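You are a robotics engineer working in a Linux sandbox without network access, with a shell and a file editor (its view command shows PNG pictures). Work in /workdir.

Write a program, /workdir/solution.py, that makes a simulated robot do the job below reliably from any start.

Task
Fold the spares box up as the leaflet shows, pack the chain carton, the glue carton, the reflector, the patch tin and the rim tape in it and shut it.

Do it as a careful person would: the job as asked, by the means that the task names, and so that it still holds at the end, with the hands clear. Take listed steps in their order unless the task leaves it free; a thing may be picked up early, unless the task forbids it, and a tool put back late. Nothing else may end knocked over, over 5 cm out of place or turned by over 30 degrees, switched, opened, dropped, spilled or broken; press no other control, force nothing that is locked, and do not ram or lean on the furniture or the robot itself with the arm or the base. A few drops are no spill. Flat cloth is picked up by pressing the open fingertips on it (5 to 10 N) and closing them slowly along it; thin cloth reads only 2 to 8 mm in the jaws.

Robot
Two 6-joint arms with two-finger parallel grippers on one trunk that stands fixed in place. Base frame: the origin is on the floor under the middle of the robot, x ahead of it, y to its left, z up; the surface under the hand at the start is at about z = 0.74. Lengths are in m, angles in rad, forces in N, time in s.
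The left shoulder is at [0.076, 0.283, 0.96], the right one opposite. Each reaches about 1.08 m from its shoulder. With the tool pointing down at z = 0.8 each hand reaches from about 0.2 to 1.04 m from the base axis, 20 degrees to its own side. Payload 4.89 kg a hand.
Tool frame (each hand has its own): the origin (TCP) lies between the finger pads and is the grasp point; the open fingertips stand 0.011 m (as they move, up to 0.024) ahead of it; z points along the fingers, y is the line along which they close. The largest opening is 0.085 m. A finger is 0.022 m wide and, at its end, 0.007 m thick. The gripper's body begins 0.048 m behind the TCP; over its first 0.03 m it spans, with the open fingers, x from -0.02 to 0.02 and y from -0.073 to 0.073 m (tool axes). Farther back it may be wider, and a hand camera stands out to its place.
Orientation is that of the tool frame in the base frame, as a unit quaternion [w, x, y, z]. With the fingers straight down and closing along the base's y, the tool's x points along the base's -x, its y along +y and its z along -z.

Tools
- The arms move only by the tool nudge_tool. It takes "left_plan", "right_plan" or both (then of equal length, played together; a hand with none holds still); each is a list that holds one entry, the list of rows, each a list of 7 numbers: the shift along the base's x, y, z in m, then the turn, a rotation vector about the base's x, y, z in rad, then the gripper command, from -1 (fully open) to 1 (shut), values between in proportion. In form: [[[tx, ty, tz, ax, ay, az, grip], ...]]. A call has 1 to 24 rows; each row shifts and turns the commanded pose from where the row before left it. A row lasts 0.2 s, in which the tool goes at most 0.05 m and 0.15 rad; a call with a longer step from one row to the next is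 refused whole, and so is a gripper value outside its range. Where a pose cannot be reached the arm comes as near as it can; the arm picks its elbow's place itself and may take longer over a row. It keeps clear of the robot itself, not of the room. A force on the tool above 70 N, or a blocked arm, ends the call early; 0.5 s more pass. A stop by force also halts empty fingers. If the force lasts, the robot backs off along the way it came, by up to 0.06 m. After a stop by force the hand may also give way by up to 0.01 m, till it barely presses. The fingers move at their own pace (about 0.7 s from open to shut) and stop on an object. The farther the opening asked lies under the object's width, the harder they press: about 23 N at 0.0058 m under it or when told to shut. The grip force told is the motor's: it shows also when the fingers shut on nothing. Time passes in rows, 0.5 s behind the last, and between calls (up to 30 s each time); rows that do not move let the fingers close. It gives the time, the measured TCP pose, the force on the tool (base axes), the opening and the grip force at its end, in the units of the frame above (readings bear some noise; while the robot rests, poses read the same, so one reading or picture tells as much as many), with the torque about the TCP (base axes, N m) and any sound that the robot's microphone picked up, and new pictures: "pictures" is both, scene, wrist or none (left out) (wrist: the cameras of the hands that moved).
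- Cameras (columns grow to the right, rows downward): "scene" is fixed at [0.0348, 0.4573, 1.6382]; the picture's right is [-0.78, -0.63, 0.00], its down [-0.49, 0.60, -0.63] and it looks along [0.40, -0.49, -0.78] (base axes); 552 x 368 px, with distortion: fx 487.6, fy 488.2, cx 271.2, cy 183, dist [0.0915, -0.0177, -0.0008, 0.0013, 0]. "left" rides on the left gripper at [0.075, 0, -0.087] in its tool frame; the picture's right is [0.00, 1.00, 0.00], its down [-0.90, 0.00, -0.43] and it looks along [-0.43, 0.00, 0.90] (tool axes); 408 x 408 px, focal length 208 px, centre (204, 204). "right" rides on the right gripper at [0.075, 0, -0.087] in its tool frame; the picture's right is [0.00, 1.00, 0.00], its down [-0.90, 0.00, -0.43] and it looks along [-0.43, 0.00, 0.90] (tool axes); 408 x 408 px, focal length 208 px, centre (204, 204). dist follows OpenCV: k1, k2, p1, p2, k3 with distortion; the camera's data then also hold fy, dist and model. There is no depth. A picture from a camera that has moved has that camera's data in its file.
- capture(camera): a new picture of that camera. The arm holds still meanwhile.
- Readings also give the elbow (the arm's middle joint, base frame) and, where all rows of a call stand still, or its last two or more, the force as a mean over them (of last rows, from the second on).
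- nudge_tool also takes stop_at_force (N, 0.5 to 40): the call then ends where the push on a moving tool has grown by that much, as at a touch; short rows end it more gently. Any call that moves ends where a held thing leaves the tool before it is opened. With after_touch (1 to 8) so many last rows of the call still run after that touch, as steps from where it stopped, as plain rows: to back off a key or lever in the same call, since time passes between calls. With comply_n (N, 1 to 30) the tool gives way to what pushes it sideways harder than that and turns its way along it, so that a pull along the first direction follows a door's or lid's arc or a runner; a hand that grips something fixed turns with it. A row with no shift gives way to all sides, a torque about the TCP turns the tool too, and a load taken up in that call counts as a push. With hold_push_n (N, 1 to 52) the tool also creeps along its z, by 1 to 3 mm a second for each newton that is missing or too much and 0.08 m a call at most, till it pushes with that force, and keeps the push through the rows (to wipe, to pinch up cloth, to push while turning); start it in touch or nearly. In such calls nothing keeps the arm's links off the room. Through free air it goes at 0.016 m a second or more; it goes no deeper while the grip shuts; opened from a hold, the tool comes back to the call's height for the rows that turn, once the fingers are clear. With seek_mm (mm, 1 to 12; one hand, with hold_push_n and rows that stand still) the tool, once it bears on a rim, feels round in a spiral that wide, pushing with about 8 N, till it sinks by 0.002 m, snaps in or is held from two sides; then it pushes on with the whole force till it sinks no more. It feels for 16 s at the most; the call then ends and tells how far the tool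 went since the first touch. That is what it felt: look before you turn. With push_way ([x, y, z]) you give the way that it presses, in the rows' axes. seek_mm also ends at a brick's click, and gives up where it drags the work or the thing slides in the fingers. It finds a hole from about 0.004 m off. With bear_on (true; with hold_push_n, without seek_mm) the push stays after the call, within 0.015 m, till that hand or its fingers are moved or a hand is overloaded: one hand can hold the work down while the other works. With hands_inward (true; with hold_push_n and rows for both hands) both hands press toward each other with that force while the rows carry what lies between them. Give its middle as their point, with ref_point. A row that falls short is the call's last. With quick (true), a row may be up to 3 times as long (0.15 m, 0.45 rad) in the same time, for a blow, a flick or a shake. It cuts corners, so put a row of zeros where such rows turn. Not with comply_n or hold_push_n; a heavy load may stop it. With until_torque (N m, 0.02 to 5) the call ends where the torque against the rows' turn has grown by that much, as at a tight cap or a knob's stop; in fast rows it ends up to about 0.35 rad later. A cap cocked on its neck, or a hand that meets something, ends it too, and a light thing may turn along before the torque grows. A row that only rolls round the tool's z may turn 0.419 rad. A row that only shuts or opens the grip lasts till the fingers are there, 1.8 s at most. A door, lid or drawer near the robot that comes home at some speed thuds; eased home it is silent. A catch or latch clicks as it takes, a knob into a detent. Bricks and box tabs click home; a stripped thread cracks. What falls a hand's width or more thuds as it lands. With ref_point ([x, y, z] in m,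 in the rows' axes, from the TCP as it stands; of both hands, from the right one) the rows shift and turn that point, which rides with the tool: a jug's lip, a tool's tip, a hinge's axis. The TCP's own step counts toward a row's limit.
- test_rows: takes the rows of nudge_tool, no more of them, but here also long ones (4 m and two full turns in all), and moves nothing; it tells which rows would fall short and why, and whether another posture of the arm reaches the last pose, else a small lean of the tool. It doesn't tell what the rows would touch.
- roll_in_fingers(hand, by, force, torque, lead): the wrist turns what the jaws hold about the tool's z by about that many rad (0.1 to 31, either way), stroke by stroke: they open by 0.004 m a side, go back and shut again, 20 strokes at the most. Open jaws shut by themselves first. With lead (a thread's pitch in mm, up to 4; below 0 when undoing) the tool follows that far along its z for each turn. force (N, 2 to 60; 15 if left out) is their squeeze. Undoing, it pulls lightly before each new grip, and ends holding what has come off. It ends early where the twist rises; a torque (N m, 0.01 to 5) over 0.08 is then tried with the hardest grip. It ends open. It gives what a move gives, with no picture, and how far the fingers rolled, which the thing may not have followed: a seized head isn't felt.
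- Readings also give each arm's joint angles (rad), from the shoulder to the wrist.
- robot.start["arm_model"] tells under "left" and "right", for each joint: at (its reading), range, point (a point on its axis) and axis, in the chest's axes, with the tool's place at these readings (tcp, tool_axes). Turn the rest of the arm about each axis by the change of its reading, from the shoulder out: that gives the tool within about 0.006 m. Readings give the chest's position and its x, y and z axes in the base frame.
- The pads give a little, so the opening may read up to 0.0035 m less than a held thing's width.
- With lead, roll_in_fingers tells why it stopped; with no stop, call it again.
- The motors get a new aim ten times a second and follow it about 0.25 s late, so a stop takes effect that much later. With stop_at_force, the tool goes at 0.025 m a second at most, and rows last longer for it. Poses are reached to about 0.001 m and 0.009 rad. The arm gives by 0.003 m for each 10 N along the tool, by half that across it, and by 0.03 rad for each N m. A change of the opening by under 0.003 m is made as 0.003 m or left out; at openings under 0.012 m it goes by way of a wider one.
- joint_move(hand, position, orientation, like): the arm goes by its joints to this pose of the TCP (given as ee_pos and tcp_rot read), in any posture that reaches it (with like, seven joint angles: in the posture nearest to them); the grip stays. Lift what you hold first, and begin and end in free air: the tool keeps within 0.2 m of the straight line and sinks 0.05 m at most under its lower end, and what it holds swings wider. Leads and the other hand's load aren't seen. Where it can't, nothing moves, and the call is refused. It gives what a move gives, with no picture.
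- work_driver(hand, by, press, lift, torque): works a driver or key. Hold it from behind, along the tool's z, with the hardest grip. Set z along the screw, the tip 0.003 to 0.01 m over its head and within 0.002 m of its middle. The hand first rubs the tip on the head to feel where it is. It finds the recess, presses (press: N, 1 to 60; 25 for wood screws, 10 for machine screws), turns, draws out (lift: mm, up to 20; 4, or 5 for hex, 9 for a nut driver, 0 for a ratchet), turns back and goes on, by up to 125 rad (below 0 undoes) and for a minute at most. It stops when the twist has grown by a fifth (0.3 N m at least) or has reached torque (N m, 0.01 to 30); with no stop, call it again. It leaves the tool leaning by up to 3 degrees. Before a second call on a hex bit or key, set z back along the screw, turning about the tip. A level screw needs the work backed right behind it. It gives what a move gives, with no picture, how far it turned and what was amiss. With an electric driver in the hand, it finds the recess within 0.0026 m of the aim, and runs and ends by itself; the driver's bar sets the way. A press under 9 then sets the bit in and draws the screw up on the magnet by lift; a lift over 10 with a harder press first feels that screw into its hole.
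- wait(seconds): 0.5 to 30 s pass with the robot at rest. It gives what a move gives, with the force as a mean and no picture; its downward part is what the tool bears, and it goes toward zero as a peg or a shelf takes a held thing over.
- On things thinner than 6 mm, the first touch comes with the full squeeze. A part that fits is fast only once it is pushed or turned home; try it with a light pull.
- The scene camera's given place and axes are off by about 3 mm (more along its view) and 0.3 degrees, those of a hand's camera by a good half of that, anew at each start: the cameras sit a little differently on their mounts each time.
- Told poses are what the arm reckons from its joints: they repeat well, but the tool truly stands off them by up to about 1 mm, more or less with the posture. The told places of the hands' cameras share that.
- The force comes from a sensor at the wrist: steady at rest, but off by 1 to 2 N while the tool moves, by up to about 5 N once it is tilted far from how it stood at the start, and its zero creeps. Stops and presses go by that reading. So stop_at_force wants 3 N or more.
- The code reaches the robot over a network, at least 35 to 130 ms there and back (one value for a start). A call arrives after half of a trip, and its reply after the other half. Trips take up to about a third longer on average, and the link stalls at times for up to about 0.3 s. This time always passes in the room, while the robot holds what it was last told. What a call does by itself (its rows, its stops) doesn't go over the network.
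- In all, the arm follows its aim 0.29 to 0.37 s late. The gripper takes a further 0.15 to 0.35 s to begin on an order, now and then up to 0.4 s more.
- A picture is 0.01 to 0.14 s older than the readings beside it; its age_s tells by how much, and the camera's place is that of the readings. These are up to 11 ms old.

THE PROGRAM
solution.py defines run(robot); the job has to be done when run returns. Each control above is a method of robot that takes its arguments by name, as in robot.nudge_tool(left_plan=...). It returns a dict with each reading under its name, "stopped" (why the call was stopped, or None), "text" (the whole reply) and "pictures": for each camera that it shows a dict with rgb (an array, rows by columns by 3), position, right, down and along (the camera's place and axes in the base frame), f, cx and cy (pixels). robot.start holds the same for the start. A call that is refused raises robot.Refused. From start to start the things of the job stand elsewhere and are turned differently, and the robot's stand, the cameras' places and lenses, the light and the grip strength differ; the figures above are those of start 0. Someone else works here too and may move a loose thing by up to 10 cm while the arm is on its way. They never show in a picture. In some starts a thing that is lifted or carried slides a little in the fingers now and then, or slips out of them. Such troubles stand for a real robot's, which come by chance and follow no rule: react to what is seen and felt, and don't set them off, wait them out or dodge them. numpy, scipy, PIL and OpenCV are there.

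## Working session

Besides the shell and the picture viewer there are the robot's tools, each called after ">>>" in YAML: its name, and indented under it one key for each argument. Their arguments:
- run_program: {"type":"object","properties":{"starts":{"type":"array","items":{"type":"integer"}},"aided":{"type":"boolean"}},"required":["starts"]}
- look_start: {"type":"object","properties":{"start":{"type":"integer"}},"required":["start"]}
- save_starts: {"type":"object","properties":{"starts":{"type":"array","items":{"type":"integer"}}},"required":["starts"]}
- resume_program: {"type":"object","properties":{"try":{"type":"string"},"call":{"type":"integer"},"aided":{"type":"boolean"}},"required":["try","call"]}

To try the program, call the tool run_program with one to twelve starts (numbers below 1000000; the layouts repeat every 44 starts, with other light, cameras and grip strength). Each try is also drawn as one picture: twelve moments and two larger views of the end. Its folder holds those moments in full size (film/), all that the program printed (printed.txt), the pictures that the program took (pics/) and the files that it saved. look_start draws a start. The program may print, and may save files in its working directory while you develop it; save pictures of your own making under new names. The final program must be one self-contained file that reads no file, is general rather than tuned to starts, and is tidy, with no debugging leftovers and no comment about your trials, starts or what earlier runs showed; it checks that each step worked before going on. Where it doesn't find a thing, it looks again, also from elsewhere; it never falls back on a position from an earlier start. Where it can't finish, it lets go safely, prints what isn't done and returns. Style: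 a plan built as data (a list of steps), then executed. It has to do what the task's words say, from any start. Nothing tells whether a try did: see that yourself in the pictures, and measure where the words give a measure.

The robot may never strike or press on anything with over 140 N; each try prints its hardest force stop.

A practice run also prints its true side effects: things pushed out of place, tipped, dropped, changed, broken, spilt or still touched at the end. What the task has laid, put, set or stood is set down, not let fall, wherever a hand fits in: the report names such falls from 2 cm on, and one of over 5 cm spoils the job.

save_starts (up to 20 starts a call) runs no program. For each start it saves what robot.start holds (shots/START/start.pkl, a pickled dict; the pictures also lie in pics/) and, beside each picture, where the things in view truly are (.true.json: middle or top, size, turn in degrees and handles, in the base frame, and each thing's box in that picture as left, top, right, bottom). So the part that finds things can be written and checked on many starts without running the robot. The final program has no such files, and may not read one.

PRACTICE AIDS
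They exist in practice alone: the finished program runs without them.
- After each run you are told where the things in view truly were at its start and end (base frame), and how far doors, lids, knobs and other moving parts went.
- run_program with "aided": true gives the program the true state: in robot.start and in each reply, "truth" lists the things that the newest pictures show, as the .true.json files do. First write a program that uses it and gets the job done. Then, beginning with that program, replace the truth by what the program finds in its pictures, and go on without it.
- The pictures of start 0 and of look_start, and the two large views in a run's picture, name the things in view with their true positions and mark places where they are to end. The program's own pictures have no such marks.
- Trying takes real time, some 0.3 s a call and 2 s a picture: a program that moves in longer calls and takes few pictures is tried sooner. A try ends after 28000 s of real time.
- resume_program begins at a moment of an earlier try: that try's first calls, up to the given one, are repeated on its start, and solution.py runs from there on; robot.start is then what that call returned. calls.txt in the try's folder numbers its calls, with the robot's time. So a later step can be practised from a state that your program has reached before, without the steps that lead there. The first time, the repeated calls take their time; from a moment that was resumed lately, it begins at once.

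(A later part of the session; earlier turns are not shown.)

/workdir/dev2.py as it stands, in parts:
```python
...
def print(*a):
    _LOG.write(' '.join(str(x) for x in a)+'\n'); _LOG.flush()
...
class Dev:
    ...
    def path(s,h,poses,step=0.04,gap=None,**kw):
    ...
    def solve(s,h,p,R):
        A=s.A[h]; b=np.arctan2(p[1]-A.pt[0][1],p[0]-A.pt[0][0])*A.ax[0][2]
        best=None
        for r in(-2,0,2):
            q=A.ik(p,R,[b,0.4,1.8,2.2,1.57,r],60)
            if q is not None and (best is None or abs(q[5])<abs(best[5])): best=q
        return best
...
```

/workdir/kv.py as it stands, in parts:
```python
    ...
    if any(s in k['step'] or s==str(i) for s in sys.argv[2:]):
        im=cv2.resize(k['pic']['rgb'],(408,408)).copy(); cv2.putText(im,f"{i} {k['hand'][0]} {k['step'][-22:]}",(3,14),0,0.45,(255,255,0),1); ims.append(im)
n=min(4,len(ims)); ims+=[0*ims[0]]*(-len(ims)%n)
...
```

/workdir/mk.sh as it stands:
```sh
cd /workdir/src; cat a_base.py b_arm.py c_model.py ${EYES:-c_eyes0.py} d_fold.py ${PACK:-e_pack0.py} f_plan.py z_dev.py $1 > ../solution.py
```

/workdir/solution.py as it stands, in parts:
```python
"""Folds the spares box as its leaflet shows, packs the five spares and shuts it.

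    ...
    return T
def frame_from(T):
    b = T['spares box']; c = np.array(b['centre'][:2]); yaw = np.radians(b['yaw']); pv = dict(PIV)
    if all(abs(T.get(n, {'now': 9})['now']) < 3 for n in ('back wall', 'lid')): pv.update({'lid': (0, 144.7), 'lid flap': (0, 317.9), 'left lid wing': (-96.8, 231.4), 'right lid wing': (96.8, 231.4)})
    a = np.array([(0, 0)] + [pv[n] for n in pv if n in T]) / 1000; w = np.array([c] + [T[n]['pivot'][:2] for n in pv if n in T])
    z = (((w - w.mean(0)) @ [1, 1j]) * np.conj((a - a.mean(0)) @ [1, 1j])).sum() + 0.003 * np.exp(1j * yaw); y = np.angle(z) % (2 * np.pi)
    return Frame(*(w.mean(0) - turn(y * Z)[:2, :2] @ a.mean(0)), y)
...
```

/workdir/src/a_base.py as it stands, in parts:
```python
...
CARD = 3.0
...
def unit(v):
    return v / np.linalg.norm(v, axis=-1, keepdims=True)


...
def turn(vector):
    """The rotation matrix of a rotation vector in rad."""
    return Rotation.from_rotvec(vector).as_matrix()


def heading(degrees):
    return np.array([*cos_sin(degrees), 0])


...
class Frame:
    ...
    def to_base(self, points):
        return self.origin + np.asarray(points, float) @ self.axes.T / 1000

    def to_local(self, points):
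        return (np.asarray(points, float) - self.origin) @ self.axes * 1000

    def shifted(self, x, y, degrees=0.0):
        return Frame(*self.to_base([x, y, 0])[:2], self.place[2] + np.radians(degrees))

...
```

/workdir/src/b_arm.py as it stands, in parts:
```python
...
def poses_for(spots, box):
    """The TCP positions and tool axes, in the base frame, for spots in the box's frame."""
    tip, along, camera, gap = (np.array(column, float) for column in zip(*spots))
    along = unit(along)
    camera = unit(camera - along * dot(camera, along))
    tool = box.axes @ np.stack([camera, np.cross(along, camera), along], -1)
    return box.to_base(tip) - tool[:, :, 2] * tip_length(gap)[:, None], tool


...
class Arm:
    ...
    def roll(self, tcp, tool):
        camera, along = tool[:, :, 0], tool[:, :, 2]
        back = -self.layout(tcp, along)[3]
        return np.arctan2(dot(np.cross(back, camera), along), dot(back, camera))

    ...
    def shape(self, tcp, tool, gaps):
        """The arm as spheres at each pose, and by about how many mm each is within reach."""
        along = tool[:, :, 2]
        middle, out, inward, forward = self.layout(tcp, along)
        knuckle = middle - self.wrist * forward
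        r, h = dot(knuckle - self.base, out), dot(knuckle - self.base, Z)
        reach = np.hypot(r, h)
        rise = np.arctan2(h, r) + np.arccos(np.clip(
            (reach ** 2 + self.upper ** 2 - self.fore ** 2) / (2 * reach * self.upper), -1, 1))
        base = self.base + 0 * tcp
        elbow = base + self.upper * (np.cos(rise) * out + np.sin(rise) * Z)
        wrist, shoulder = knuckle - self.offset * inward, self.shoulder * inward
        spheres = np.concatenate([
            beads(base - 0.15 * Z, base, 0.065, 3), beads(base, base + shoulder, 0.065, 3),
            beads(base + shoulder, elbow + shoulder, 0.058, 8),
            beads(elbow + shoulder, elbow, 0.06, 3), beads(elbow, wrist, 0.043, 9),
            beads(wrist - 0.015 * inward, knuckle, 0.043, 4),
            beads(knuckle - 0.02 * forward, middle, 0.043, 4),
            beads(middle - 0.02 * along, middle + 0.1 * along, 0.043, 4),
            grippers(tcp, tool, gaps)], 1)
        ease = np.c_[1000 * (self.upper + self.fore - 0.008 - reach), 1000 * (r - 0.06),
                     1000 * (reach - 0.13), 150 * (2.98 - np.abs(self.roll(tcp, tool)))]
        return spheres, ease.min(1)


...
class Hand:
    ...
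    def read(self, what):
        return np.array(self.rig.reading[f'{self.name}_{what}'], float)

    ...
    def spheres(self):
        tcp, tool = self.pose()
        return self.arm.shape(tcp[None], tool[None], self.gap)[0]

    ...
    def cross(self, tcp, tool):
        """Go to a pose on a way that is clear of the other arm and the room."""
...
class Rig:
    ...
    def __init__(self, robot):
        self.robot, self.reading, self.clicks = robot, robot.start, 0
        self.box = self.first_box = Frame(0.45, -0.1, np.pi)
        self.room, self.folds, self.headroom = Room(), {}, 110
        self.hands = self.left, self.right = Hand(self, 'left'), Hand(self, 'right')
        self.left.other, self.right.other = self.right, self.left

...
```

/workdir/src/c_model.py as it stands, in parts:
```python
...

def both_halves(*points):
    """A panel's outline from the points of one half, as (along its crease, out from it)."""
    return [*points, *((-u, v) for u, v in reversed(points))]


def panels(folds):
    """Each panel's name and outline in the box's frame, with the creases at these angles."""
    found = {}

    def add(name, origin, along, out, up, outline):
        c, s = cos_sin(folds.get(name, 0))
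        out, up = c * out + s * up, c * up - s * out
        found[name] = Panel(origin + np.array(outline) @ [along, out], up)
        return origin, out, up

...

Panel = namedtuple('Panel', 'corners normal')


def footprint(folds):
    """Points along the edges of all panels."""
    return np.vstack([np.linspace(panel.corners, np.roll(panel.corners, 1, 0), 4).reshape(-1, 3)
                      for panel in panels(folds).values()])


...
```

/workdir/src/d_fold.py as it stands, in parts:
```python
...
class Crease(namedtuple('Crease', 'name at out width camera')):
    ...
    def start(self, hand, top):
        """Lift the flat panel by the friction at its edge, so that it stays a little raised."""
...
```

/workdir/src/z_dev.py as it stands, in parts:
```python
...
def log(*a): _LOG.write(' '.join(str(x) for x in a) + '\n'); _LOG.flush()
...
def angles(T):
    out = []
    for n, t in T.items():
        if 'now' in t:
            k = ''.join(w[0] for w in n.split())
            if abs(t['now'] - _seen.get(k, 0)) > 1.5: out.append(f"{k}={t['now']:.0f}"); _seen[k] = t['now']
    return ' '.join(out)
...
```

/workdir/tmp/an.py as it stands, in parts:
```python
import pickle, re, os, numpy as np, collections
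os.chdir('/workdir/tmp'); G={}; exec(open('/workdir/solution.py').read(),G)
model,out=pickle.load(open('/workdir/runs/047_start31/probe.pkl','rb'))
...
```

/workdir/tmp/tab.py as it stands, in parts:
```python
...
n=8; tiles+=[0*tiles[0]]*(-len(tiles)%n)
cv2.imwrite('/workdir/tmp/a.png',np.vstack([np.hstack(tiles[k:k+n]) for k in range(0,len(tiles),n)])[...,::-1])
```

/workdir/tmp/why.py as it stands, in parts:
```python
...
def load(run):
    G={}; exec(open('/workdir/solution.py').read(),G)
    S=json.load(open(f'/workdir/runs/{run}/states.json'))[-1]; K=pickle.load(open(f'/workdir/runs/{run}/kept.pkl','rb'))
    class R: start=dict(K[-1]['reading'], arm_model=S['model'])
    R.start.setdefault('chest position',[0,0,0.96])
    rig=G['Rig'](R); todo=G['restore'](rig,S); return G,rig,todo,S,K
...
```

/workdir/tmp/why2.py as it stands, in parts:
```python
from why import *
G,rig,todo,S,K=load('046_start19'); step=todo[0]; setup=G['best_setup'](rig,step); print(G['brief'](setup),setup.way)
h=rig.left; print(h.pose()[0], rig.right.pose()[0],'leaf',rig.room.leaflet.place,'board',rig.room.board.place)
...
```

```bash
cd /workdir && python3 - <<'EOF'
p='src/b_arm.py'
s=open(p).read()
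s=s.replace("""        ease = np.c_[1000 * (self.upper + self.fore - 0.008 - reach), 1000 * (r - 0.06),
                     1000 * (reach - 0.13), 150 * (2.98 - np.abs(self.roll(tcp, tool)))]
""","""        root, end = spheres[:, :14, None], spheres[:, None, 25:]
        fold = np.linalg.norm(root[..., :3] - end[..., :3], axis=-1) - root[..., 3] - end[..., 3]
        ease = np.c_[1000 * (self.upper + self.fore - 0.008 - reach), 1000 * (r - 0.06),
                     1000 * fold.min((1, 2)) - 28, 150 * (2.98 - np.abs(self.roll(tcp, tool)))]
""")
open(p,'w').write(s)
EOF
cat > data.py <<'EOF'
"""kept pictures with true box frame and true folds"""
import pickle, glob, os, sys, numpy as np, cv2
sys.path.insert(0,'/workdir'); os.chdir('/workdir/tmp')
np.set_printoptions(precision=2, suppress=True, linewidth=200)
def program():
    G={}; exec(open('/workdir/solution.py').read(),G); return G
def myname(n): return n.replace('left','far').replace('right','near').replace('lid wing','wing').replace('lid flap','flap')
def kept(run,G):
    K=pickle.load(open(f'/workdir/runs/{run}/kept.pkl','rb')); true={}; box=None
    for k in K:
        T=k['T']; true.update({myname(n):t['now'] for n,t in T.items() if 'now' in t}); k['true']=dict(true); k['run']=run
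        k['fresh']='spares box' in T
        if k['fresh']: box=G['frame_from'](T)
        k['box']=box
    return K
def sheet(tiles,n,f='/workdir/tmp/a.png'):
    h=max(t.shape[0] for t in tiles); w=max(t.shape[1] for t in tiles)
    tiles=[np.pad(t,((0,h-t.shape[0]),(0,w-t.shape[1]),(0,0))) for t in tiles]; tiles+=[0*tiles[0]]*(-len(tiles)%n)
    cv2.imwrite(f,np.vstack([np.hstack(tiles[k:k+n]) for k in range(0,len(tiles),n)])[...,::-1])
EOF
sh mk.sh; cat > tmp/v1.py <<'EOF'
import sys; sys.path.insert(0,'/workdir')
from data import *
G=program(); K=kept('046_start19',G)+kept('046_start0',G); print(len(K)); tiles=[]
for i in [1,3,4,5,6,9,14,26,31,35,38,44,46,49,58,63,68,66+20,66+40,66+55]:
    k=K[i]; im=k['pic']['rgb'].copy(); cv2.putText(im,f"{i} {k['hand'][0]} {k['step'][-22:]}",(3,14),0,0.45,(0,255,255),1); tiles.append(im[:300])
sheet(tiles,4)
EOF
python3 tmp/v1.py
```

```text
123
```

View /workdir/tmp/a.png

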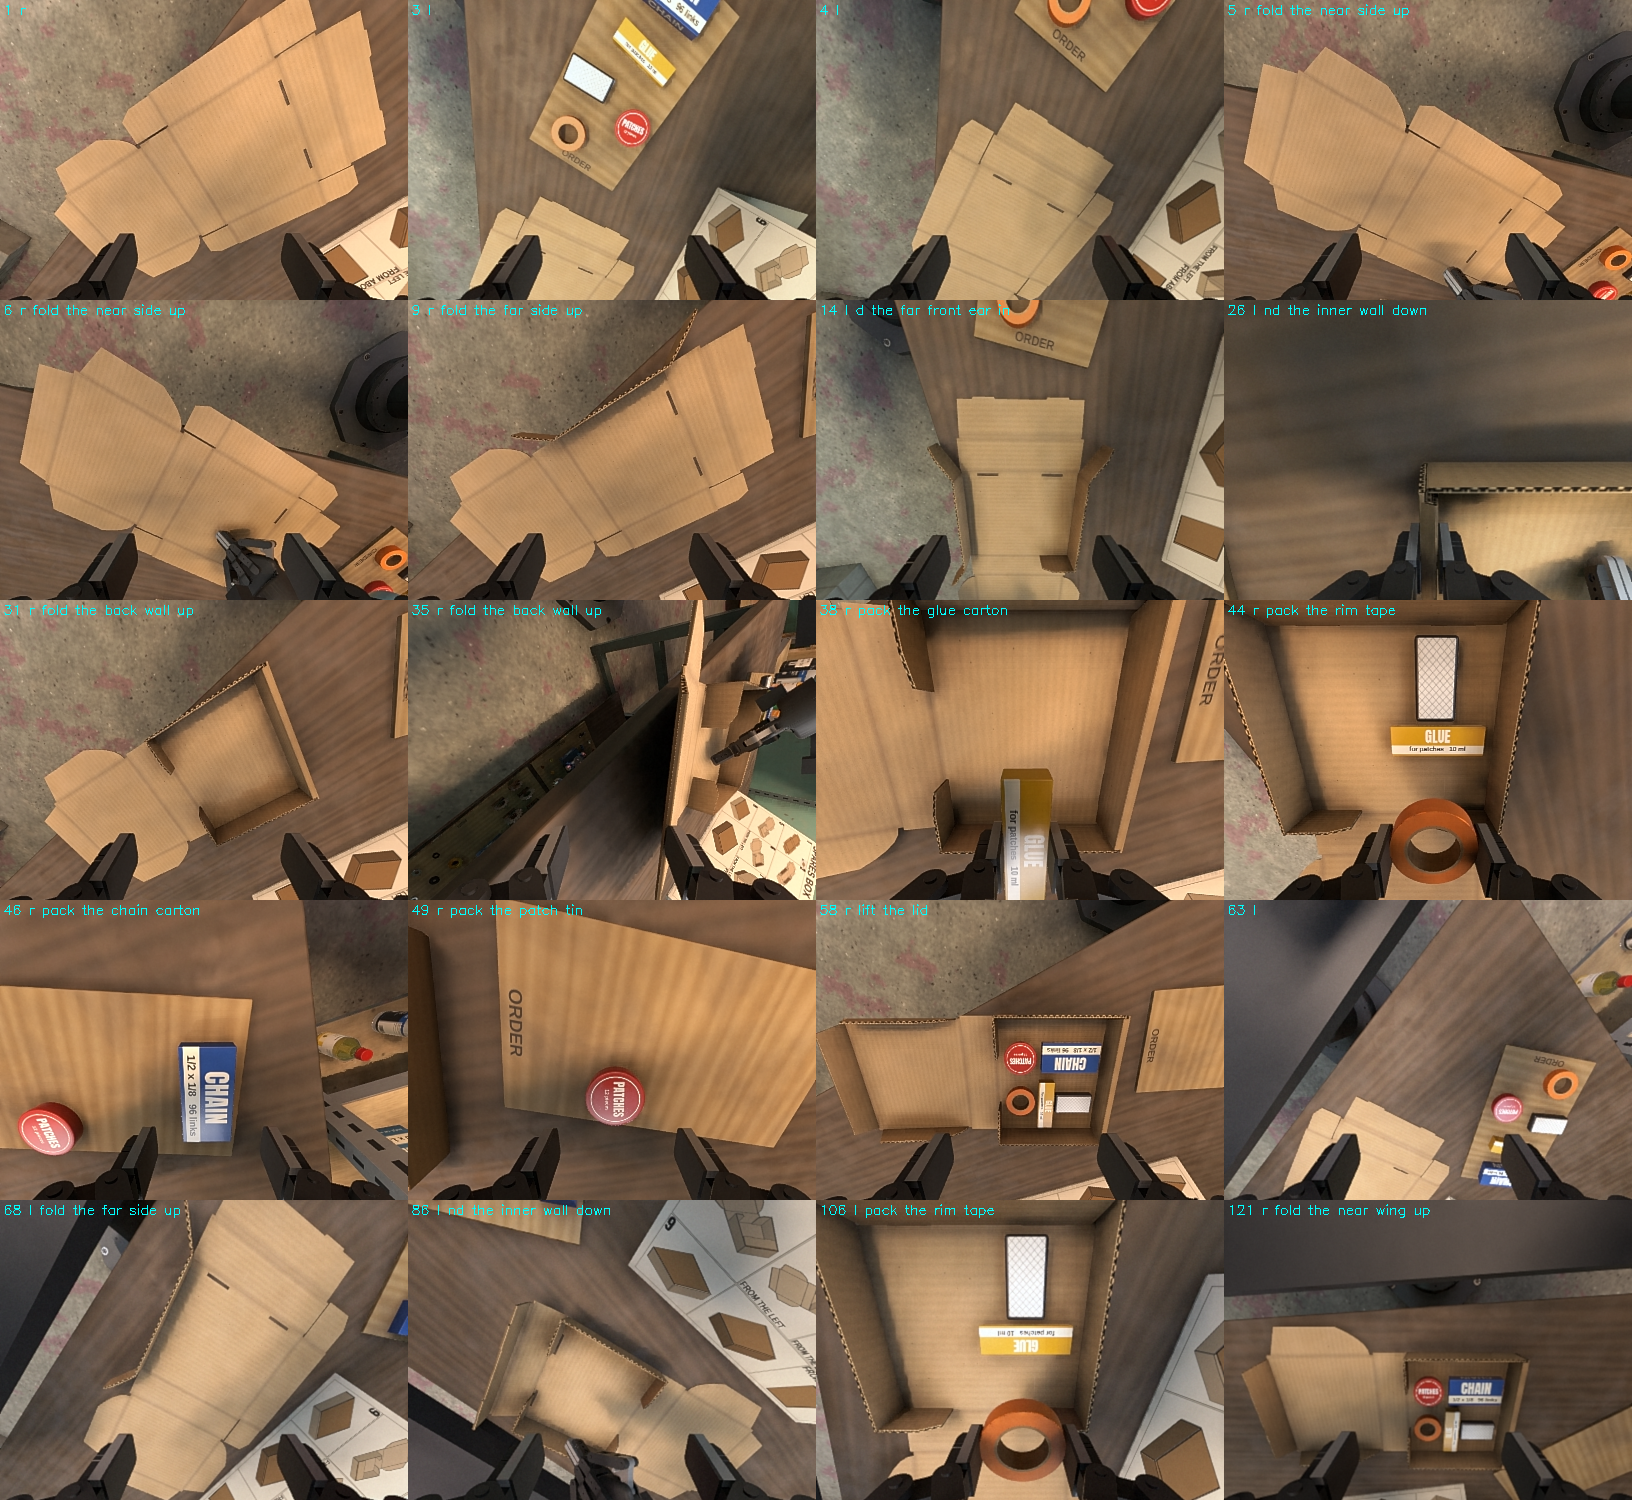

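```bash
cd /workdir && cat > tmp/v2.py <<'EOF'
import sys; sys.path.insert(0,'/workdir')
from data import *
G=program(); K=kept('046_start19',G)+kept('046_start0',G)+kept('046_start10',G)+kept('036_start31',G); print(len(K)); tiles=[]
for i in [3,31,58,63,86,121,130,140]:
    k=K[i]; rgb=k['pic']['rgb'][:270]; L=np.log(cv2.GaussianBlur(rgb.astype(np.float32),(0,0),0.8)+6); R,Gr,B=np.moveaxis(L,-1,0)
    row=[rgb]
    for m,s in ((Gr-B,350),(R-Gr,500),(Gr-B+0.15*Gr-0.3*(R-Gr),250)):
        row.append(np.repeat(np.clip(110+(m-np.median(m))*s,0,255).astype(np.uint8)[...,None],3,-1))
    tiles+=row
sheet(tiles,4)
EOF
python3 tmp/v2.py
```

```text
214
```

View /workdir/tmp/a.png

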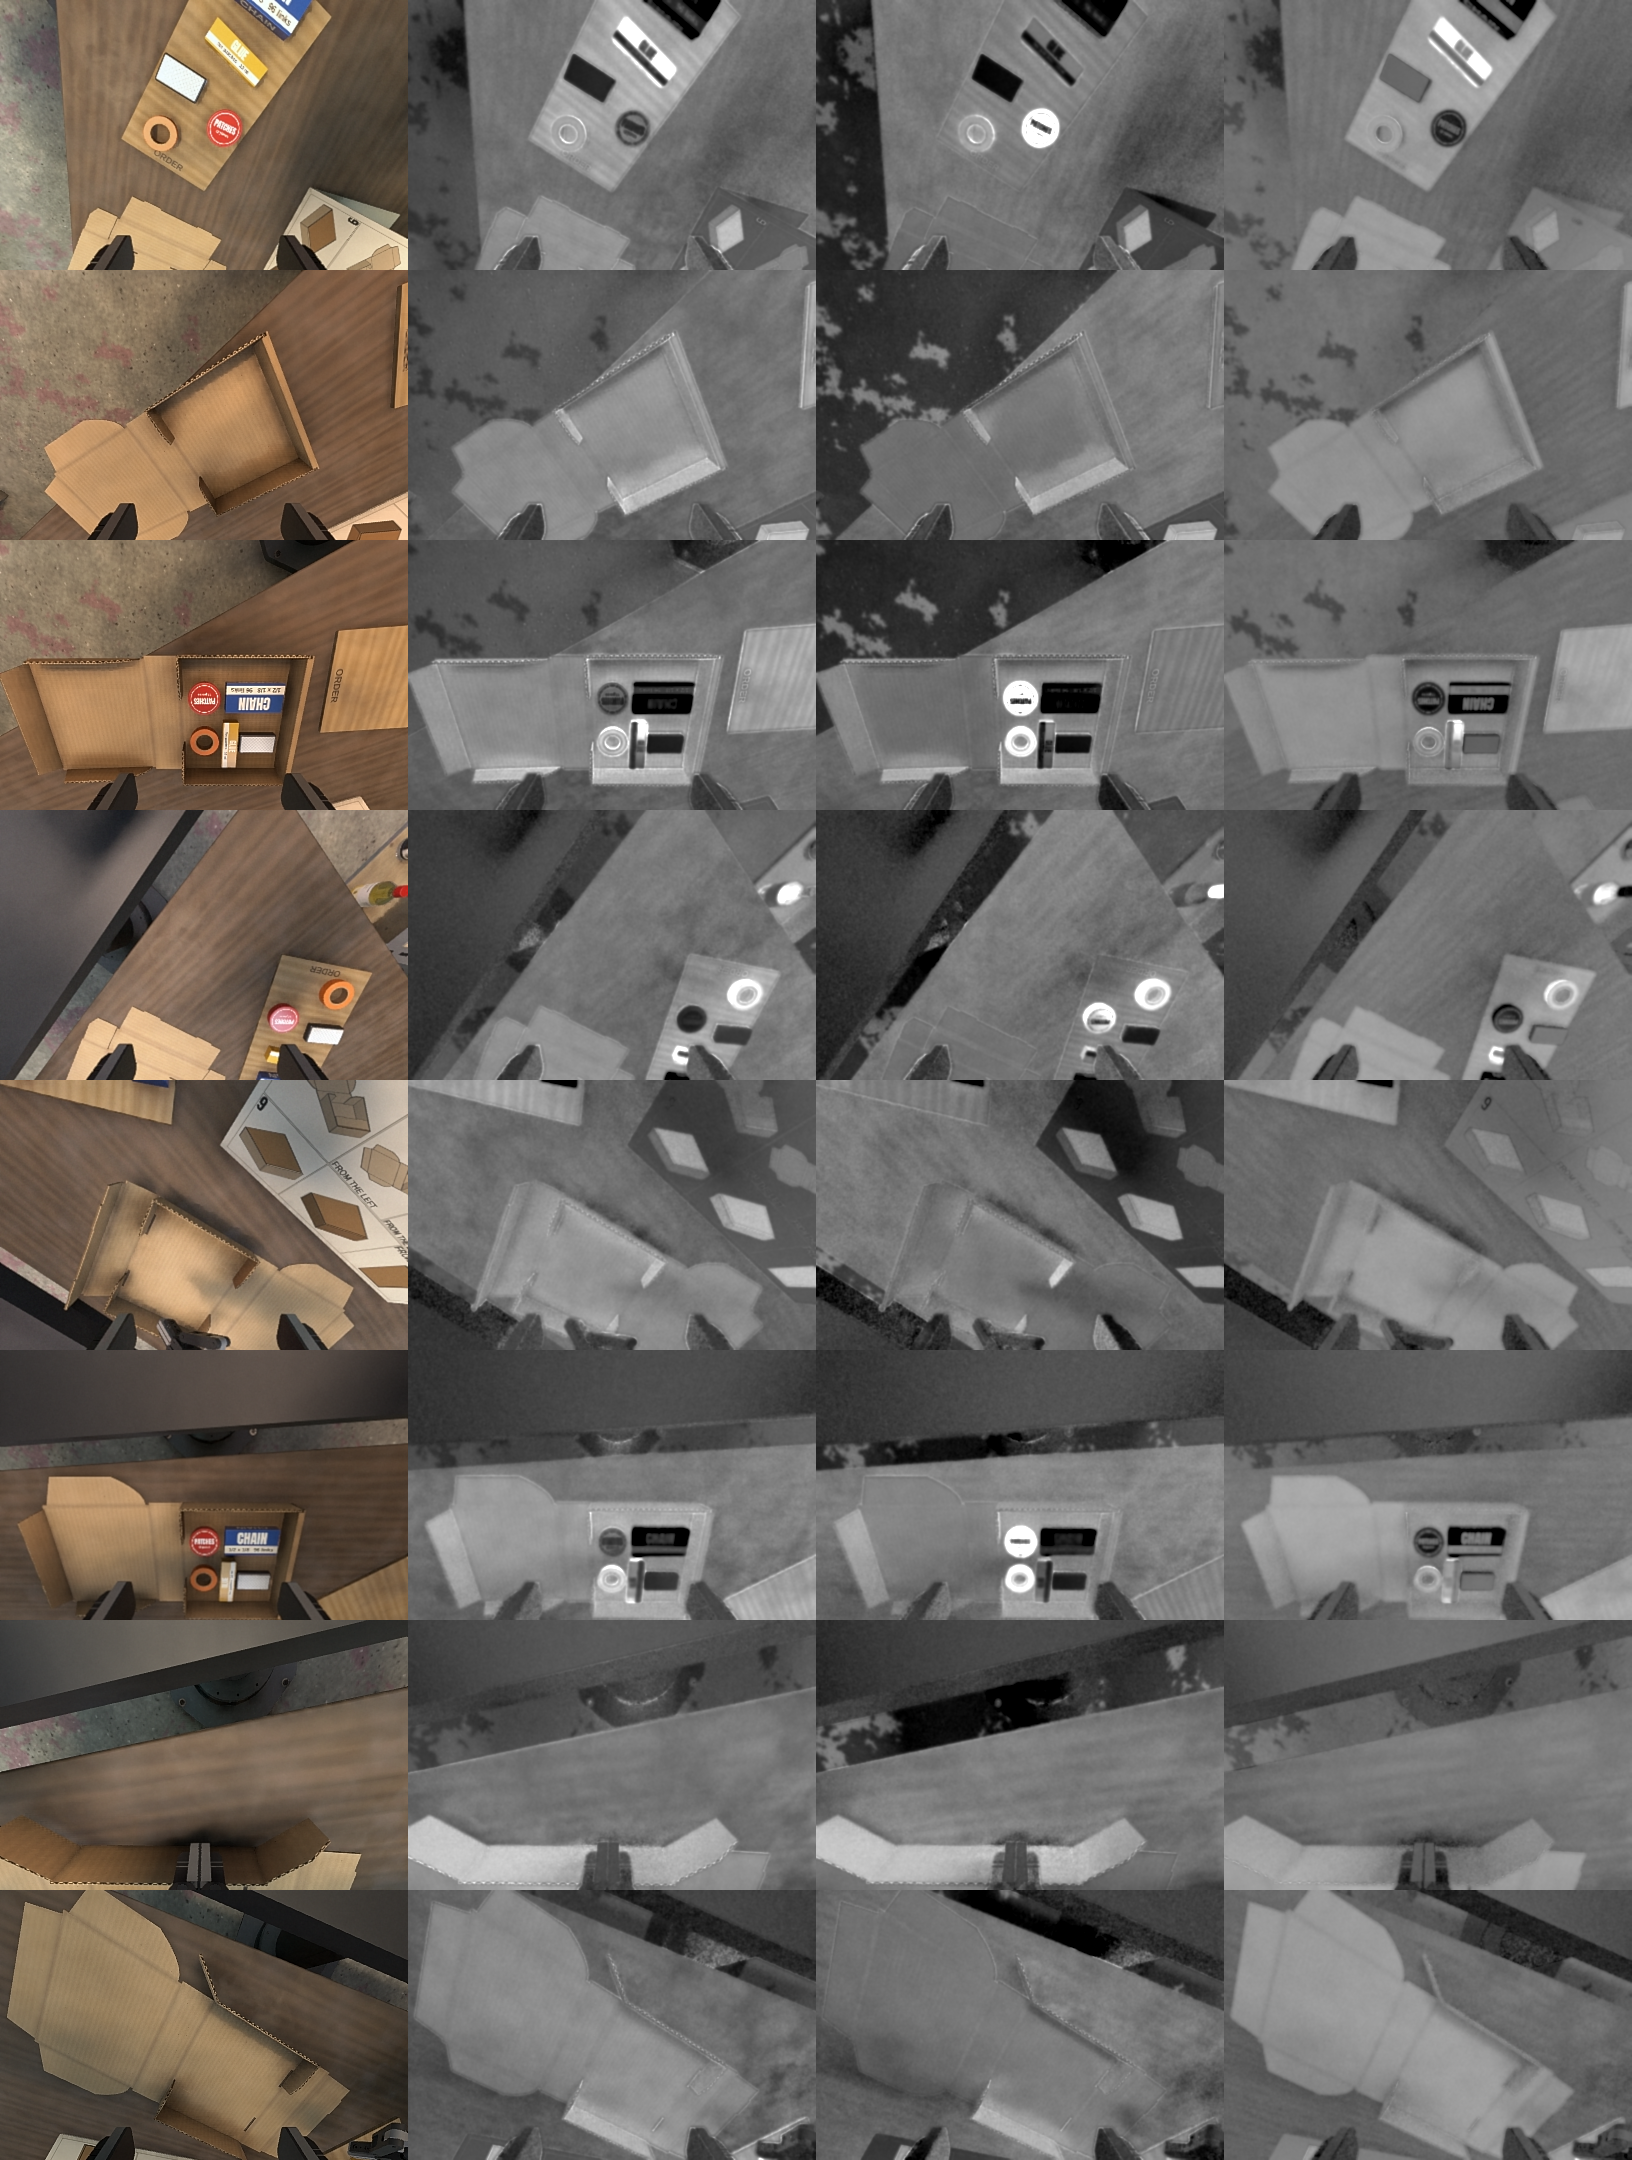

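```bash
cd /workdir && python3 - <<'EOF'
p='src/c_model.py'
s=open(p).read()
s=s.replace('''def panels(folds):
    """Each panel's name and outline in the box's frame, with the creases at these angles."""''','''def panels(folds):
    """The box's panels as named prisms in its frame, with the creases at these angles."""''')
s=s.replace("found[name] = Panel(origin + np.array(outline) @ [along, out], up)","found[name] = prism(origin + np.array(outline) @ [along, out] - CARD / 2 * up, CARD * up)")
s=s.replace('''Panel = namedtuple('Panel', 'corners normal')


''','')
s=s.replace('''np.linspace(panel.corners, np.roll(panel.corners, 1, 0), 4).reshape(-1, 3)''','''np.linspace(panel[0], np.roll(panel[0], 1, 0), 4).reshape(-1, 3)''')
s=s.replace('''def both_halves(*points):''','''def prism(ring, thickness):
    """A solid as the corners of its two faces."""
    return np.array([ring, np.add(ring, thickness)])


def block(length, width, height, z=0):
    return prism([(length / 2 * u, width / 2 * v, z) for u, v in ((1, 1), (-1, 1), (-1, -1), (1, -1))],
                 height * Z)


def disc(width, height, z=0):
    return prism([width / 2 * heading(angle) + z * Z for angle in range(0, 360, 15)], height * Z)


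def both_halves(*points):''')
open(p,'w').write(s)
EOF
cat > src/c_fit.py <<'EOF'
# ---------------------------------------------------------------- finding shapes in pictures

class View:
    """A picture as logarithms of red, green and blue, blank where the robot is in the way."""

    def __init__(self, rig, camera, picture):
        self.camera, self.mount = camera, rig.mounts[camera]
        self.eye = np.array(picture['position'])
        self.axes = np.array([picture['right'], picture['down'], picture['along']]).T
        self.focus = np.array([picture['f'], picture.get('fy') or picture['f']])
        self.centre = np.array([picture['cx'], picture['cy']]) - 0.5
        rgb = np.array(picture['rgb'], np.float32)
        if picture.get('dist') is not None:
            lens = np.r_[np.c_[np.diag(self.focus), self.centre], [Z]]
            rgb = cv2.undistort(rgb, lens, np.array(picture['dist']))
        self.logs = np.log(cv2.GaussianBlur(rgb, (0, 0), 0.7) + 6)
        hidden = self.hidden(np.vstack([hand.spheres()[0] for hand in rig.hands]))
        self.logs[hidden | (rgb.sum(-1) == 0)] = np.nan
        self.logs[[0, -1]] = self.logs[:, [0, -1]] = np.nan

    def hidden(self, spheres):
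        """Which pixels look at these spheres or at the slab that the arms stand on."""
        rows, columns = self.logs.shape[:2]
        pixels = np.stack(np.meshgrid(np.arange(1, columns, 3), np.arange(1, rows, 3)), -1)
        rays = unit(np.dstack([(pixels - self.centre) / self.focus, 1 + 0 * pixels[..., 0]]))
        rays = rays @ self.axes.T
        away, radius = spheres[:, :3] - self.eye, spheres[:, 3] + 0.004
        beside = (away ** 2).sum(1) - radius ** 2
        mask = (rays @ away[beside > 0].T > np.sqrt(beside[beside > 0])).any(-1)
        mask |= self.eye[0] + rays[..., 0] * (0.8 - self.eye[2]) / np.minimum(rays[..., 2], -0.01) < 0.17
        return cv2.resize(np.uint8(mask), (columns, rows), interpolation=cv2.INTER_NEAREST) > 0

    def relative(self, points, nudge=np.zeros(6)):
        """Points of the base frame in the camera's axes, allowing for how it sits on its mount."""
        mount = self.mount + nudge
        return ((points - self.eye) @ self.axes - mount[:3] / 1000) @ turn(np.radians(mount[3:]))

    def project(self, points, nudge=np.zeros(6)):
        seen = self.relative(points, nudge)
        return self.centre + self.focus * seen[..., :2] / np.maximum(seen[..., 2:], 0.01)


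def sample(image, pixels):
    """An image's values at pixel places; not a number outside it."""
    places = np.float32(pixels).reshape(-1, pixels.shape[-2], 2)
    values = cv2.remap(image, places, None, cv2.INTER_LINEAR, borderMode=cv2.BORDER_REPLICATE)
    return values.reshape(pixels.shape[:-1] + image.shape[2:])


def corners_of(shape):
    return np.vstack([solid.reshape(-1, 3) for solid in shape.values()])


def outline(shape, eye, spacing):
    """Points of a shape's outline as seen from an eye in its frame.

    Each comes as shares of the corners, with its level way outward and the name of its solid.
    """
    def shadow(points):
        return eye[:2] + (points[:, :2] - eye[:2]) * eye[2] / np.maximum(eye[2] - points[:, 2:], 80)

    corners = corners_of(shape)
    low = shadow(corners).min(0) - 12
    flat = shadow(corners) - low
    canvas = np.zeros(np.int32(flat.max(0) + 12)[::-1], np.uint8)
    edges, names, first = [], [], 0
    for name, solid in shape.items():
        rings = first + np.arange(solid.size // 3).reshape(2, -1)
        nexts = np.roll(rings, 1, 1)
        for face in (*rings, *np.r_[rings, nexts[::-1]].T):
            cv2.fillPoly(canvas, [np.int32(16 * flat[face])], 1, shift=4)
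        edges += [*zip(rings.flat, nexts.flat), *rings.T]
        names += [name] * (3 * rings.shape[1])
        first += rings.size
    a, b = np.array(edges).T
    ends = np.cumsum(np.linalg.norm(flat[b] - flat[a], axis=1) + 1e-6)
    places = np.interp(np.arange(spacing / 2, ends[-1], spacing), np.r_[0, ends], range(len(a) + 1))
    edge, part = np.int32(places), places[:, None] % 1
    shares = np.eye(first)[a[edge]] * (1 - part) + np.eye(first)[b[edge]] * part
    across = unit(flat[b[edge]] - flat[a[edge]]) @ [[0, 1], [-1, 0]]
    probes = shadow(shares @ corners) - low + np.array([2, 6, -2, -6])[:, None, None] * across
    covered = canvas[tuple(np.int32(probes.round()).T[::-1])].T > 0
    side = 1 * (~covered[:2].any(0) & covered[2]) - (~covered[2:].any(0) & covered[0])
    outward = np.c_[across * side[:, None], 0 * side]
    return shares[side != 0], outward[side != 0], np.array(names)[edge[side != 0]]


def search(views, tint, shape, pivot, turns, xs, ys, spacing=25):
    """The frame in which a shape's outline stands out best, of a grid round a pivot frame."""
    shares, outward, _ = outline(shape, 1e5 * Z, spacing)
    points, margin = shares @ corners_of(shape), 0.7 * (xs[1] - xs[0]) * outward
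    pairs = np.vstack([points - margin, points + margin])
    shifts = np.array(list(product(xs, ys, [0])))
    scores = np.zeros((len(turns), len(shifts)))
    for view in views:
        image = cv2.blur(tint(view), (2, 2), anchor=(0, 0))
        for score, angle in zip(scores, turns):
            frame = pivot.shifted(0, 0, angle)
            seen = view.relative(frame.to_base(pairs))
            moved = view.relative(frame.to_base(shifts)) - view.relative(frame.origin)
            x, y, depth = np.float32(moved.T[:, :, None]) + np.float32(seen.T[:, None])
            depth = np.maximum(depth, 0.01)
            (fx, fy), (cx, cy) = np.float32([view.focus, view.centre - 0.5])
            inner, outer = np.hsplit(cv2.remap(image, cx + fx * x / depth, cy + fy * y / depth,
                                               cv2.INTER_NEAREST, borderValue=np.nan), 2)
            score += np.nansum(np.clip(inner - outer, -0.2, 0.2), 1)
    angle, shift = np.unravel_index(scores.argmax(), scores.shape)
    return pivot.shifted(0, 0, turns[angle]).shifted(*shifts[shift, :2])


def edges_near(image, pixels, normals, reach):
    """How far along each normal the image falls most steeply, and by how much."""
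    steps = np.arange(-reach - 2, reach + 2.1, 0.5)
    profile = sample(image, pixels[:, None] + steps[:, None] * normals[:, None])
    fall = np.nan_to_num(profile[:, :-6] - profile[:, 6:])
    best = (fall / (1 + (steps[3:-3] / reach) ** 2))[:, 1:-1].argmax(1) + 1
    before, peak, after = (fall[np.arange(len(fall)), best + k] for k in (-1, 0, 1))
    between = np.clip((after - before) / np.maximum(4 * peak - 2 * before - 2 * after, 1e-6), -1, 1)
    seen = np.isfinite(profile[:, len(steps) // 2 + np.array([-4, 0, 4])]).all(1)
    return steps[best + 3] + between / 2, np.where(seen, peak, np.nan)


Fit = namedtuple('Fit', 'frame angles share count parts')


def fit(views, tint, shape, frame, angles=None, spacing=5, reaches=(8, 5, 3, 2, 2), cameras=()):
    """Pull a shape's outline onto the edges in the views; shape takes a dict of angles.

    The mounts of the cameras named are refined too. The result tells how much of the outline
    was in view and what share of that lies on an edge, in all and for each solid.
    """
    names, given = list(angles or {}), list((angles or {}).values())
    own = 3 + len(names)
    spread = np.r_[30, 30, 10, [4] * len(names), [1.7, 1.7, 1.7, 0.17, 0.17, 0.17] * len(cameras)]
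    change, images = np.zeros(len(spread)), [tint(view) for view in views]

    def state(change):
        bent = dict(zip(names, given + change[3:own]))
        return frame.shifted(*change[:3]), bent, dict(zip(cameras, change[own:].reshape(-1, 6)))

    for reach in reaches:
        states = [state(change + step) for step in np.r_[[0 * spread], np.diag(spread / 100)]]
        placed = [place.to_base(corners_of(shape(bent))) for place, bent, _ in states]
        place, bent, _ = states[0]
        found = []
        for view, image in zip(views, images):
            shares, outward, solids = outline(shape(bent), place.to_local(view.eye), spacing)
            pixels = np.array([view.project(shares @ corners, nudges.get(view.camera, np.zeros(6)))
                               for corners, (_, _, nudges) in zip(placed, states)])
            along = np.cross(outward, Z) @ place.axes.T / 1000
            normals = unit(view.project(shares @ placed[0] + along)
                           - view.project(shares @ placed[0]) + 1e-9) @ [[0, -1], [1, 0]]
            slopes = 100 * ((pixels[1:] - pixels[0]) * normals).sum(-1).T
            found.append((slopes, solids, *edges_near(image, pixels[0], normals, reach)))
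        slopes, solids, offsets, falls = map(np.concatenate, zip(*found))
        strength, step = np.clip(np.nan_to_num(falls) / 0.15, 0, 1) ** 2, 0 * change
        for width in (reach, reach / 2, reach / 3):
            weights = strength / (1 + ((offsets - slopes @ step) / width) ** 2) ** 2
            step = np.linalg.solve((slopes.T * weights) @ slopes + np.eye(len(step)),
                                   (slopes.T * weights) @ offsets - change / spread)
        change += step * spread
    place, bent, nudges = state(change)
    for mount, nudge in {view.camera: (view.mount, nudges.get(view.camera, 0))
                         for view in views}.values():
        mount += nudge
    seen = np.isfinite(falls)
    good, solids = ((falls > 0.06) & (np.abs(offsets - slopes @ step) < 1.2))[seen], solids[seen]
    parts = {name: (good[solids == name].sum(), (solids == name).sum()) for name in set(solids)}
    return Fit(place, bent, good.sum() / max(seen.sum(), 1), seen.sum(), parts)


def tinted(*mix):
    """A mix of the three logarithms in which something stands out, be it lit or shaded."""
    return lambda view: view.logs @ np.float32(mix)


CARD_TINT, TABLE_TINT, PAPER_TINT = tinted(-0.3, 1.45, -1), tinted(1, 0, -1), tinted(0, 0, 0.3)


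EOF
sed -i 's/c_model.py /c_model.py c_fit.py /' mk.sh
sed -i "s/        self.room, self.folds, self.headroom = Room(), {}, 110/&\n        self.mounts = {camera: np.zeros(6) for camera in ('scene', 'left', 'right')}/" src/b_arm.py
cat >> data.py <<'EOF'
_M={}
def view_of(G,k,mounts=None):
    import json
    if k['run'] not in _M: _M[k['run']]=json.load(open(f"/workdir/runs/{k['run']}/states.json"))[0]['model']
    class R: start=dict(k['reading'],arm_model=_M[k['run']])
    R.start.setdefault('chest position',[0,0,0.96]); rig=G['Rig'](R)
    if mounts: rig.mounts=mounts
    return G['View'](rig,k['hand'],k['pic'])
def draw(G,v,rgb,shape,frame,col=(0,255,0),im=None):
    if im is None:
        im=np.uint8(np.nan_to_num(np.exp(v.logs)-6,nan=0).clip(0,255)); im[np.isnan(v.logs[...,0])]=rgb[np.isnan(v.logs[...,0])]//2+np.uint8([0,0,70])
    sh,out,_=G['outline'](shape,frame.to_local(v.eye),6)
    for u,w in v.project(frame.to_base(sh@G['corners_of'](shape))).round().astype(int):
        if 0<=u<im.shape[1] and 0<=w<im.shape[0]: im[w,u]=col
    return im
EOF
sh mk.sh; cat > tmp/v3.py <<'EOF'
import sys,time; sys.path.insert(0,'/workdir')
from data import *
G=program(); tiles=[]
for run in sys.argv[1:]:
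    K=kept(run,G); mounts={c:np.zeros(6) for c in('scene','left','right')}
    V=[view_of(G,k,mounts) for k in K[:5]]; t=time.time(); sp=G['span']
    f=G['search'](V,G['CARD_TINT'],G['panels']({}),G['Frame'](0.55,-0.15,np.pi),sp(-54,54,3),sp(-360,360,10),sp(-360,360,10)); t1=time.time()
    err=lambda f,b:np.r_[b.to_local(f.origin)[:2],np.degrees((f.place[2]-b.place[2]+np.pi)%(2*np.pi)-np.pi)]
    b=K[1]['box']; print(run,'search',err(f,b),round(t1-t,1))
    F=G['fit'](V[1:],G['CARD_TINT'],G['panels'],f,cameras=('left','right'),reaches=(8,5,3,2,2,2)); print(' fit',err(F.frame,b),round(F.share,2),F.count,mounts['left'],mounts['right'],round(time.time()-t1,1))
    rng=np.random.default_rng(0); E=[]
    for i,k in enumerate(K):
        if k['hand']=='scene' or not k['fresh']: continue
        v=view_of(G,k,mounts)
        if v.eye[2]<1.08 or v.axes[2,2]>-0.8: continue
        ang={n:a+rng.normal()*2 for n,a in k['true'].items() if abs(a)>2}
        F=G['fit']([v],G['CARD_TINT'],G['panels'],k['box'].shifted(*rng.normal(size=3)*[3,3,0.7]),ang); e=err(F.frame,k['box']); E.append([*e,F.share,F.count])
        if np.abs(e[:2]).max()>1.5 or F.share<0.6:
            print('  ',i,k['hand'][0],k['step'][-20:],e,round(F.share,2),F.count); tiles.append(draw(G,v,k['pic']['rgb'],G['panels'](F.angles),F.frame)[:300])
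    E=np.array(E); print(' mean',E.mean(0),'sd',E.std(0),len(E))
if tiles: sheet(tiles[:8],4)
EOF
python3 tmp/v3.py 046_start0 046_start10 046_start19 036_start31
```

```text
046_start0 search [-613.7132  287.6886  -66.6782] 5.2
 fit [-614.0596  292.2856  -70.8209] 0.13 111 [0. 0. 0. 0. 0. 0.] [ 0.0133 -0.0022  0.0189  0.0011  0.003  -0.001 ] 0.2
   1 r  [ 1.7588 -1.9    -0.2324] 0.95 477
   2 r  [ 0.9164 -1.8995 -0.4151] 0.96 360
   3 l  [-0.9958 -1.7389 -0.222 ] 0.96 196
   4 l  [-2.1089 -1.351  -0.1295] 0.96 421
   5 l old the near side up [-1.7244 -1.2749 -0.1882] 0.95 314
   6 l old the near side up [-1.8555 -1.3814 -0.1665] 0.95 313
   8 l fold the far side up [-1.6907 -1.4085  0.0117] 0.94 438
   9 l fold the far side up [-1.8965 -1.7253 -0.1302] 0.96 434
   13 l  the far back ear in [-2.0177 -1.3466 -0.0624] 0.97 503
   14 l  the far back ear in [-2.0628 -1.4869 -0.1254] 0.98 469
   19 l he near front ear in [-1.9109 -1.5652  0.0717] 0.98 368
   20 l he near front ear in [-2.0276 -1.2314 -0.0735] 0.98 365
   21 l he near front ear in [-2.035  -1.2677 -0.0626] 0.98 361
   24 l ld the front wall up [-1.6062 -0.9358 -0.2511] 0.96 240
   38 l pack the glue carton [-1.8524 -2.121   0.1495] 0.98 256
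   41 l pack the reflector [-1.9716 -2.1842  0.2473] 0.99 202
   44 l pack the rim tape [-1.2659 -2.4309  0.1696] 0.99 191
   47 l ack the chain carton [-1.0354 -2.0532  0.1448] 0.99 158
   50 l pack the patch tin [-2.1739 -2.0992  0.0204] 0.97 234
   53 r fold the far wing up [ 1.6432 -0.5282 -0.3159] 0.93 417
   56 l fold the far wing up [-1.9854 -2.9205 -0.0703] 0.99 366
   57 l fold the far wing up [-1.6686 -2.3523 -0.0272] 0.98 358
   58 l fold the far wing up [-1.8063 -0.5437  0.1254] 0.96 274
   59 l fold the far wing up [-1.6294 -0.0159 -0.146 ] 0.99 254
   61 r old the near wing up [ 0.67   -2.6676 -0.6473] 0.97 348
   62 r old the near wing up [ 0.5527 -2.5913 -0.3673] 0.95 325
 mean [ -0.9574  -1.1314  -0.1345   0.9653 335.6571] sd [ 1.2179  1.1446  0.1984  0.0197 86.1066] 35
046_start10 search [-649.5981  -99.214   -42.829 ] 5.2
 fit [-643.9127  -89.7634  -43.9869] 0.03 130 [ 0.0004  0.0001 -0.0004 -0.      0.0001 -0.    ] [ 0.0171  0.0365 -0.0056 -0.0029  0.0009 -0.003 ] 0.2
   3 l  [ 1.6388  3.0857 -0.2664] 0.96 237
   4 l  [ 2.2738  2.0133 -0.2167] 0.98 426
   5 l old the near side up [ 2.1862  2.1291 -0.2103] 0.96 371
   6 l old the near side up [ 2.2448  2.177  -0.23  ] 0.97 372
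   11 r  the far back ear in [-0.531  -2.1212 -0.2384] 0.92 414
   12 r  the far back ear in [-0.5182 -2.1919 -0.2022] 0.93 374
   14 l the far front ear in [ 1.8908  2.0709 -0.0416] 0.96 431
   15 l the far front ear in [ 2.0303  2.3001 -0.0761] 0.97 420
   20 r the near back ear in [ 0.151  -1.651   0.0969] 0.97 417
 mean [  0.388   -0.1188  -0.0595   0.9604 408.3333] sd [ 1.2379  1.7537  0.1438  0.0222 60.2301] 18
046_start19 search [-235.8883  113.4137  -81.4323] 5.1
 fit [-240.561   126.1559  -81.9276] 0.01 806 [-0.0038  0.0119 -0.0023 -0.0009 -0.0003  0.0003] [ 0.0167 -0.0639  0.0246  0.0057  0.0037 -0.0016] 0.1
   1 r  [-0.2282 -3.8808  0.2509] 0.9 466
   2 r  [ 0.7998 -4.6021  0.2254] 0.87 474
   5 r old the near side up [ 2.6202 -0.9191  0.3112] 0.95 389
   6 r old the near side up [ 2.4937 -1.2158  0.2785] 0.97 391
   8 r fold the far side up [-0.3289 -4.1761  0.2345] 0.89 519
   9 r fold the far side up [-0.8353 -4.2315  0.1059] 0.9 447
   15 l the far front ear in [-1.5725  0.3351  0.1164] 0.84 379
   17 r the near back ear in [-0.8115 -3.7615  0.23  ] 0.91 429
   18 r the near back ear in [-1.9519 -3.8509 -0.0847] 0.9 402
   20 l he near front ear in [-1.7524  0.1702 -0.061 ] 0.79 349
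   21 l he near front ear in [-1.8033 -0.1225  0.0035] 0.8 354
   23 l ld the front wall up [-1.5148  0.0568  0.1203] 0.92 325
   31 r old the back wall up [-1.7177 -2.9951 -0.0992] 0.93 390
   32 r old the back wall up [ 1.3879 -1.5272  0.1638] 0.94 429
   33 r old the back wall up [2.0105 0.8026 0.123 ] 0.91 346
   34 r old the back wall up [2.1492 0.7382 0.059 ] 0.92 322
   36 r pack the glue carton [ 2.5344 -1.5806 -0.1506] 0.99 192
   39 r pack the reflector [ 1.9777 -1.8058 -0.1143] 0.99 165
   42 r pack the rim tape [ 2.1442 -1.8842 -0.138 ] 0.98 168
   45 r ack the chain carton [ 1.4848 -1.9249 -0.0825] 0.99 139
   48 r pack the patch tin [ 1.9154 -1.9221 -0.0947] 0.98 166
   51 r fold the far wing up [-2.1334  1.8885 -0.056 ] 0.87 424
   52 r fold the far wing up [-1.3425  2.4716 -0.0416] 0.92 343
   54 r old the near wing up [ 1.9497 -2.5403  0.0121] 0.96 368
   55 r old the near wing up [ 2.479  -2.1981  0.0464] 0.95 309
   58 r lift the lid [1.1829 1.7327 0.5448] 0.91 522
 mean [  0.2934  -1.2075   0.0502   0.9198 345.75  ] sd [  1.6257   1.8602   0.1704   0.0519 100.6985] 32
036_start31 search [-540.1284  191.3168  -58.5656] 5.2
 fit [-546.1063  218.4293  -63.9212] 0.21 168 [0. 0. 0. 0. 0. 0.] [ 0.0843 -0.0185  0.1017  0.0051  0.0103 -0.0057] 0.2
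   1 r  [ 4.9987 -2.3361  0.0928] 0.94 475
   2 r  [ 2.7733 -4.2082 -0.3037] 0.8 356
   3 l  [-0.6942 -4.2513  0.103 ] 0.93 246
   4 l  [-0.9039 -3.6391  0.1826] 0.95 419
   5 r old the near side up [ 4.5979 -2.5908 -0.0237] 0.96 395
   6 r old the near side up [ 4.5985 -2.4337 -0.0266] 0.95 395
   8 l fold the far side up [ 0.1296 -4.3572  0.3329] 0.94 429
   9 l fold the far side up [-0.2256 -4.6189  0.3004] 0.97 407
   11 l  the far back ear in [-1.7068 -3.7381  0.132 ] 0.93 455
   12 l  the far back ear in [-1.5712 -3.5467  0.2066] 0.92 469
   17 l ld the front wall up [-0.0007 -3.629  -0.0966] 0.93 281
   18 l ld the front wall up [ 0.0328 -3.791  -0.2189] 0.94 256
   27 r old the back wall up [4.2452 2.4006 0.0259] 0.88 342
   28 r old the back wall up [ 4.1417  2.32   -0.0533] 0.95 338
   29 r old the back wall up [ 3.4317  0.4706 -0.2458] 0.95 237
   32 l pack the glue carton [-1.5796 -2.5204  0.1058] 0.99 151
   35 l pack the reflector [-1.7456 -2.3299  0.3513] 0.99 152
   38 l pack the rim tape [-1.2296 -2.6225  0.1101] 0.99 151
   41 l ack the chain carton [-2.0499 -2.6032  0.2195] 0.98 154
   44 l pack the patch tin [-1.8782 -2.8718  0.2897] 0.97 150
   47 r fold the far wing up [ 3.5506 -1.6505 -0.2657] 0.98 315
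   48 r fold the far wing up [ 3.6079 -1.6353 -0.2478] 0.97 296
   50 r old the near wing up [ 1.8068 -4.1539 -0.3072] 0.98 374
   51 r old the near wing up [ 2.154  -4.2691 -0.227 ] 0.98 400
   54 r shut the lid [ 5.9146 -3.3935  0.1826] 0.97 478
   65 r shut the lid [ 4.647  -1.4163 -0.1261] 0.96 449
   66 r shut the lid [ 4.8285 -1.2514 -0.0962] 0.96 441
 mean [  1.5509  -2.5432   0.0147   0.95   333.7407] sd [  2.6662   1.8044   0.2053   0.038  110.2027] 27
```

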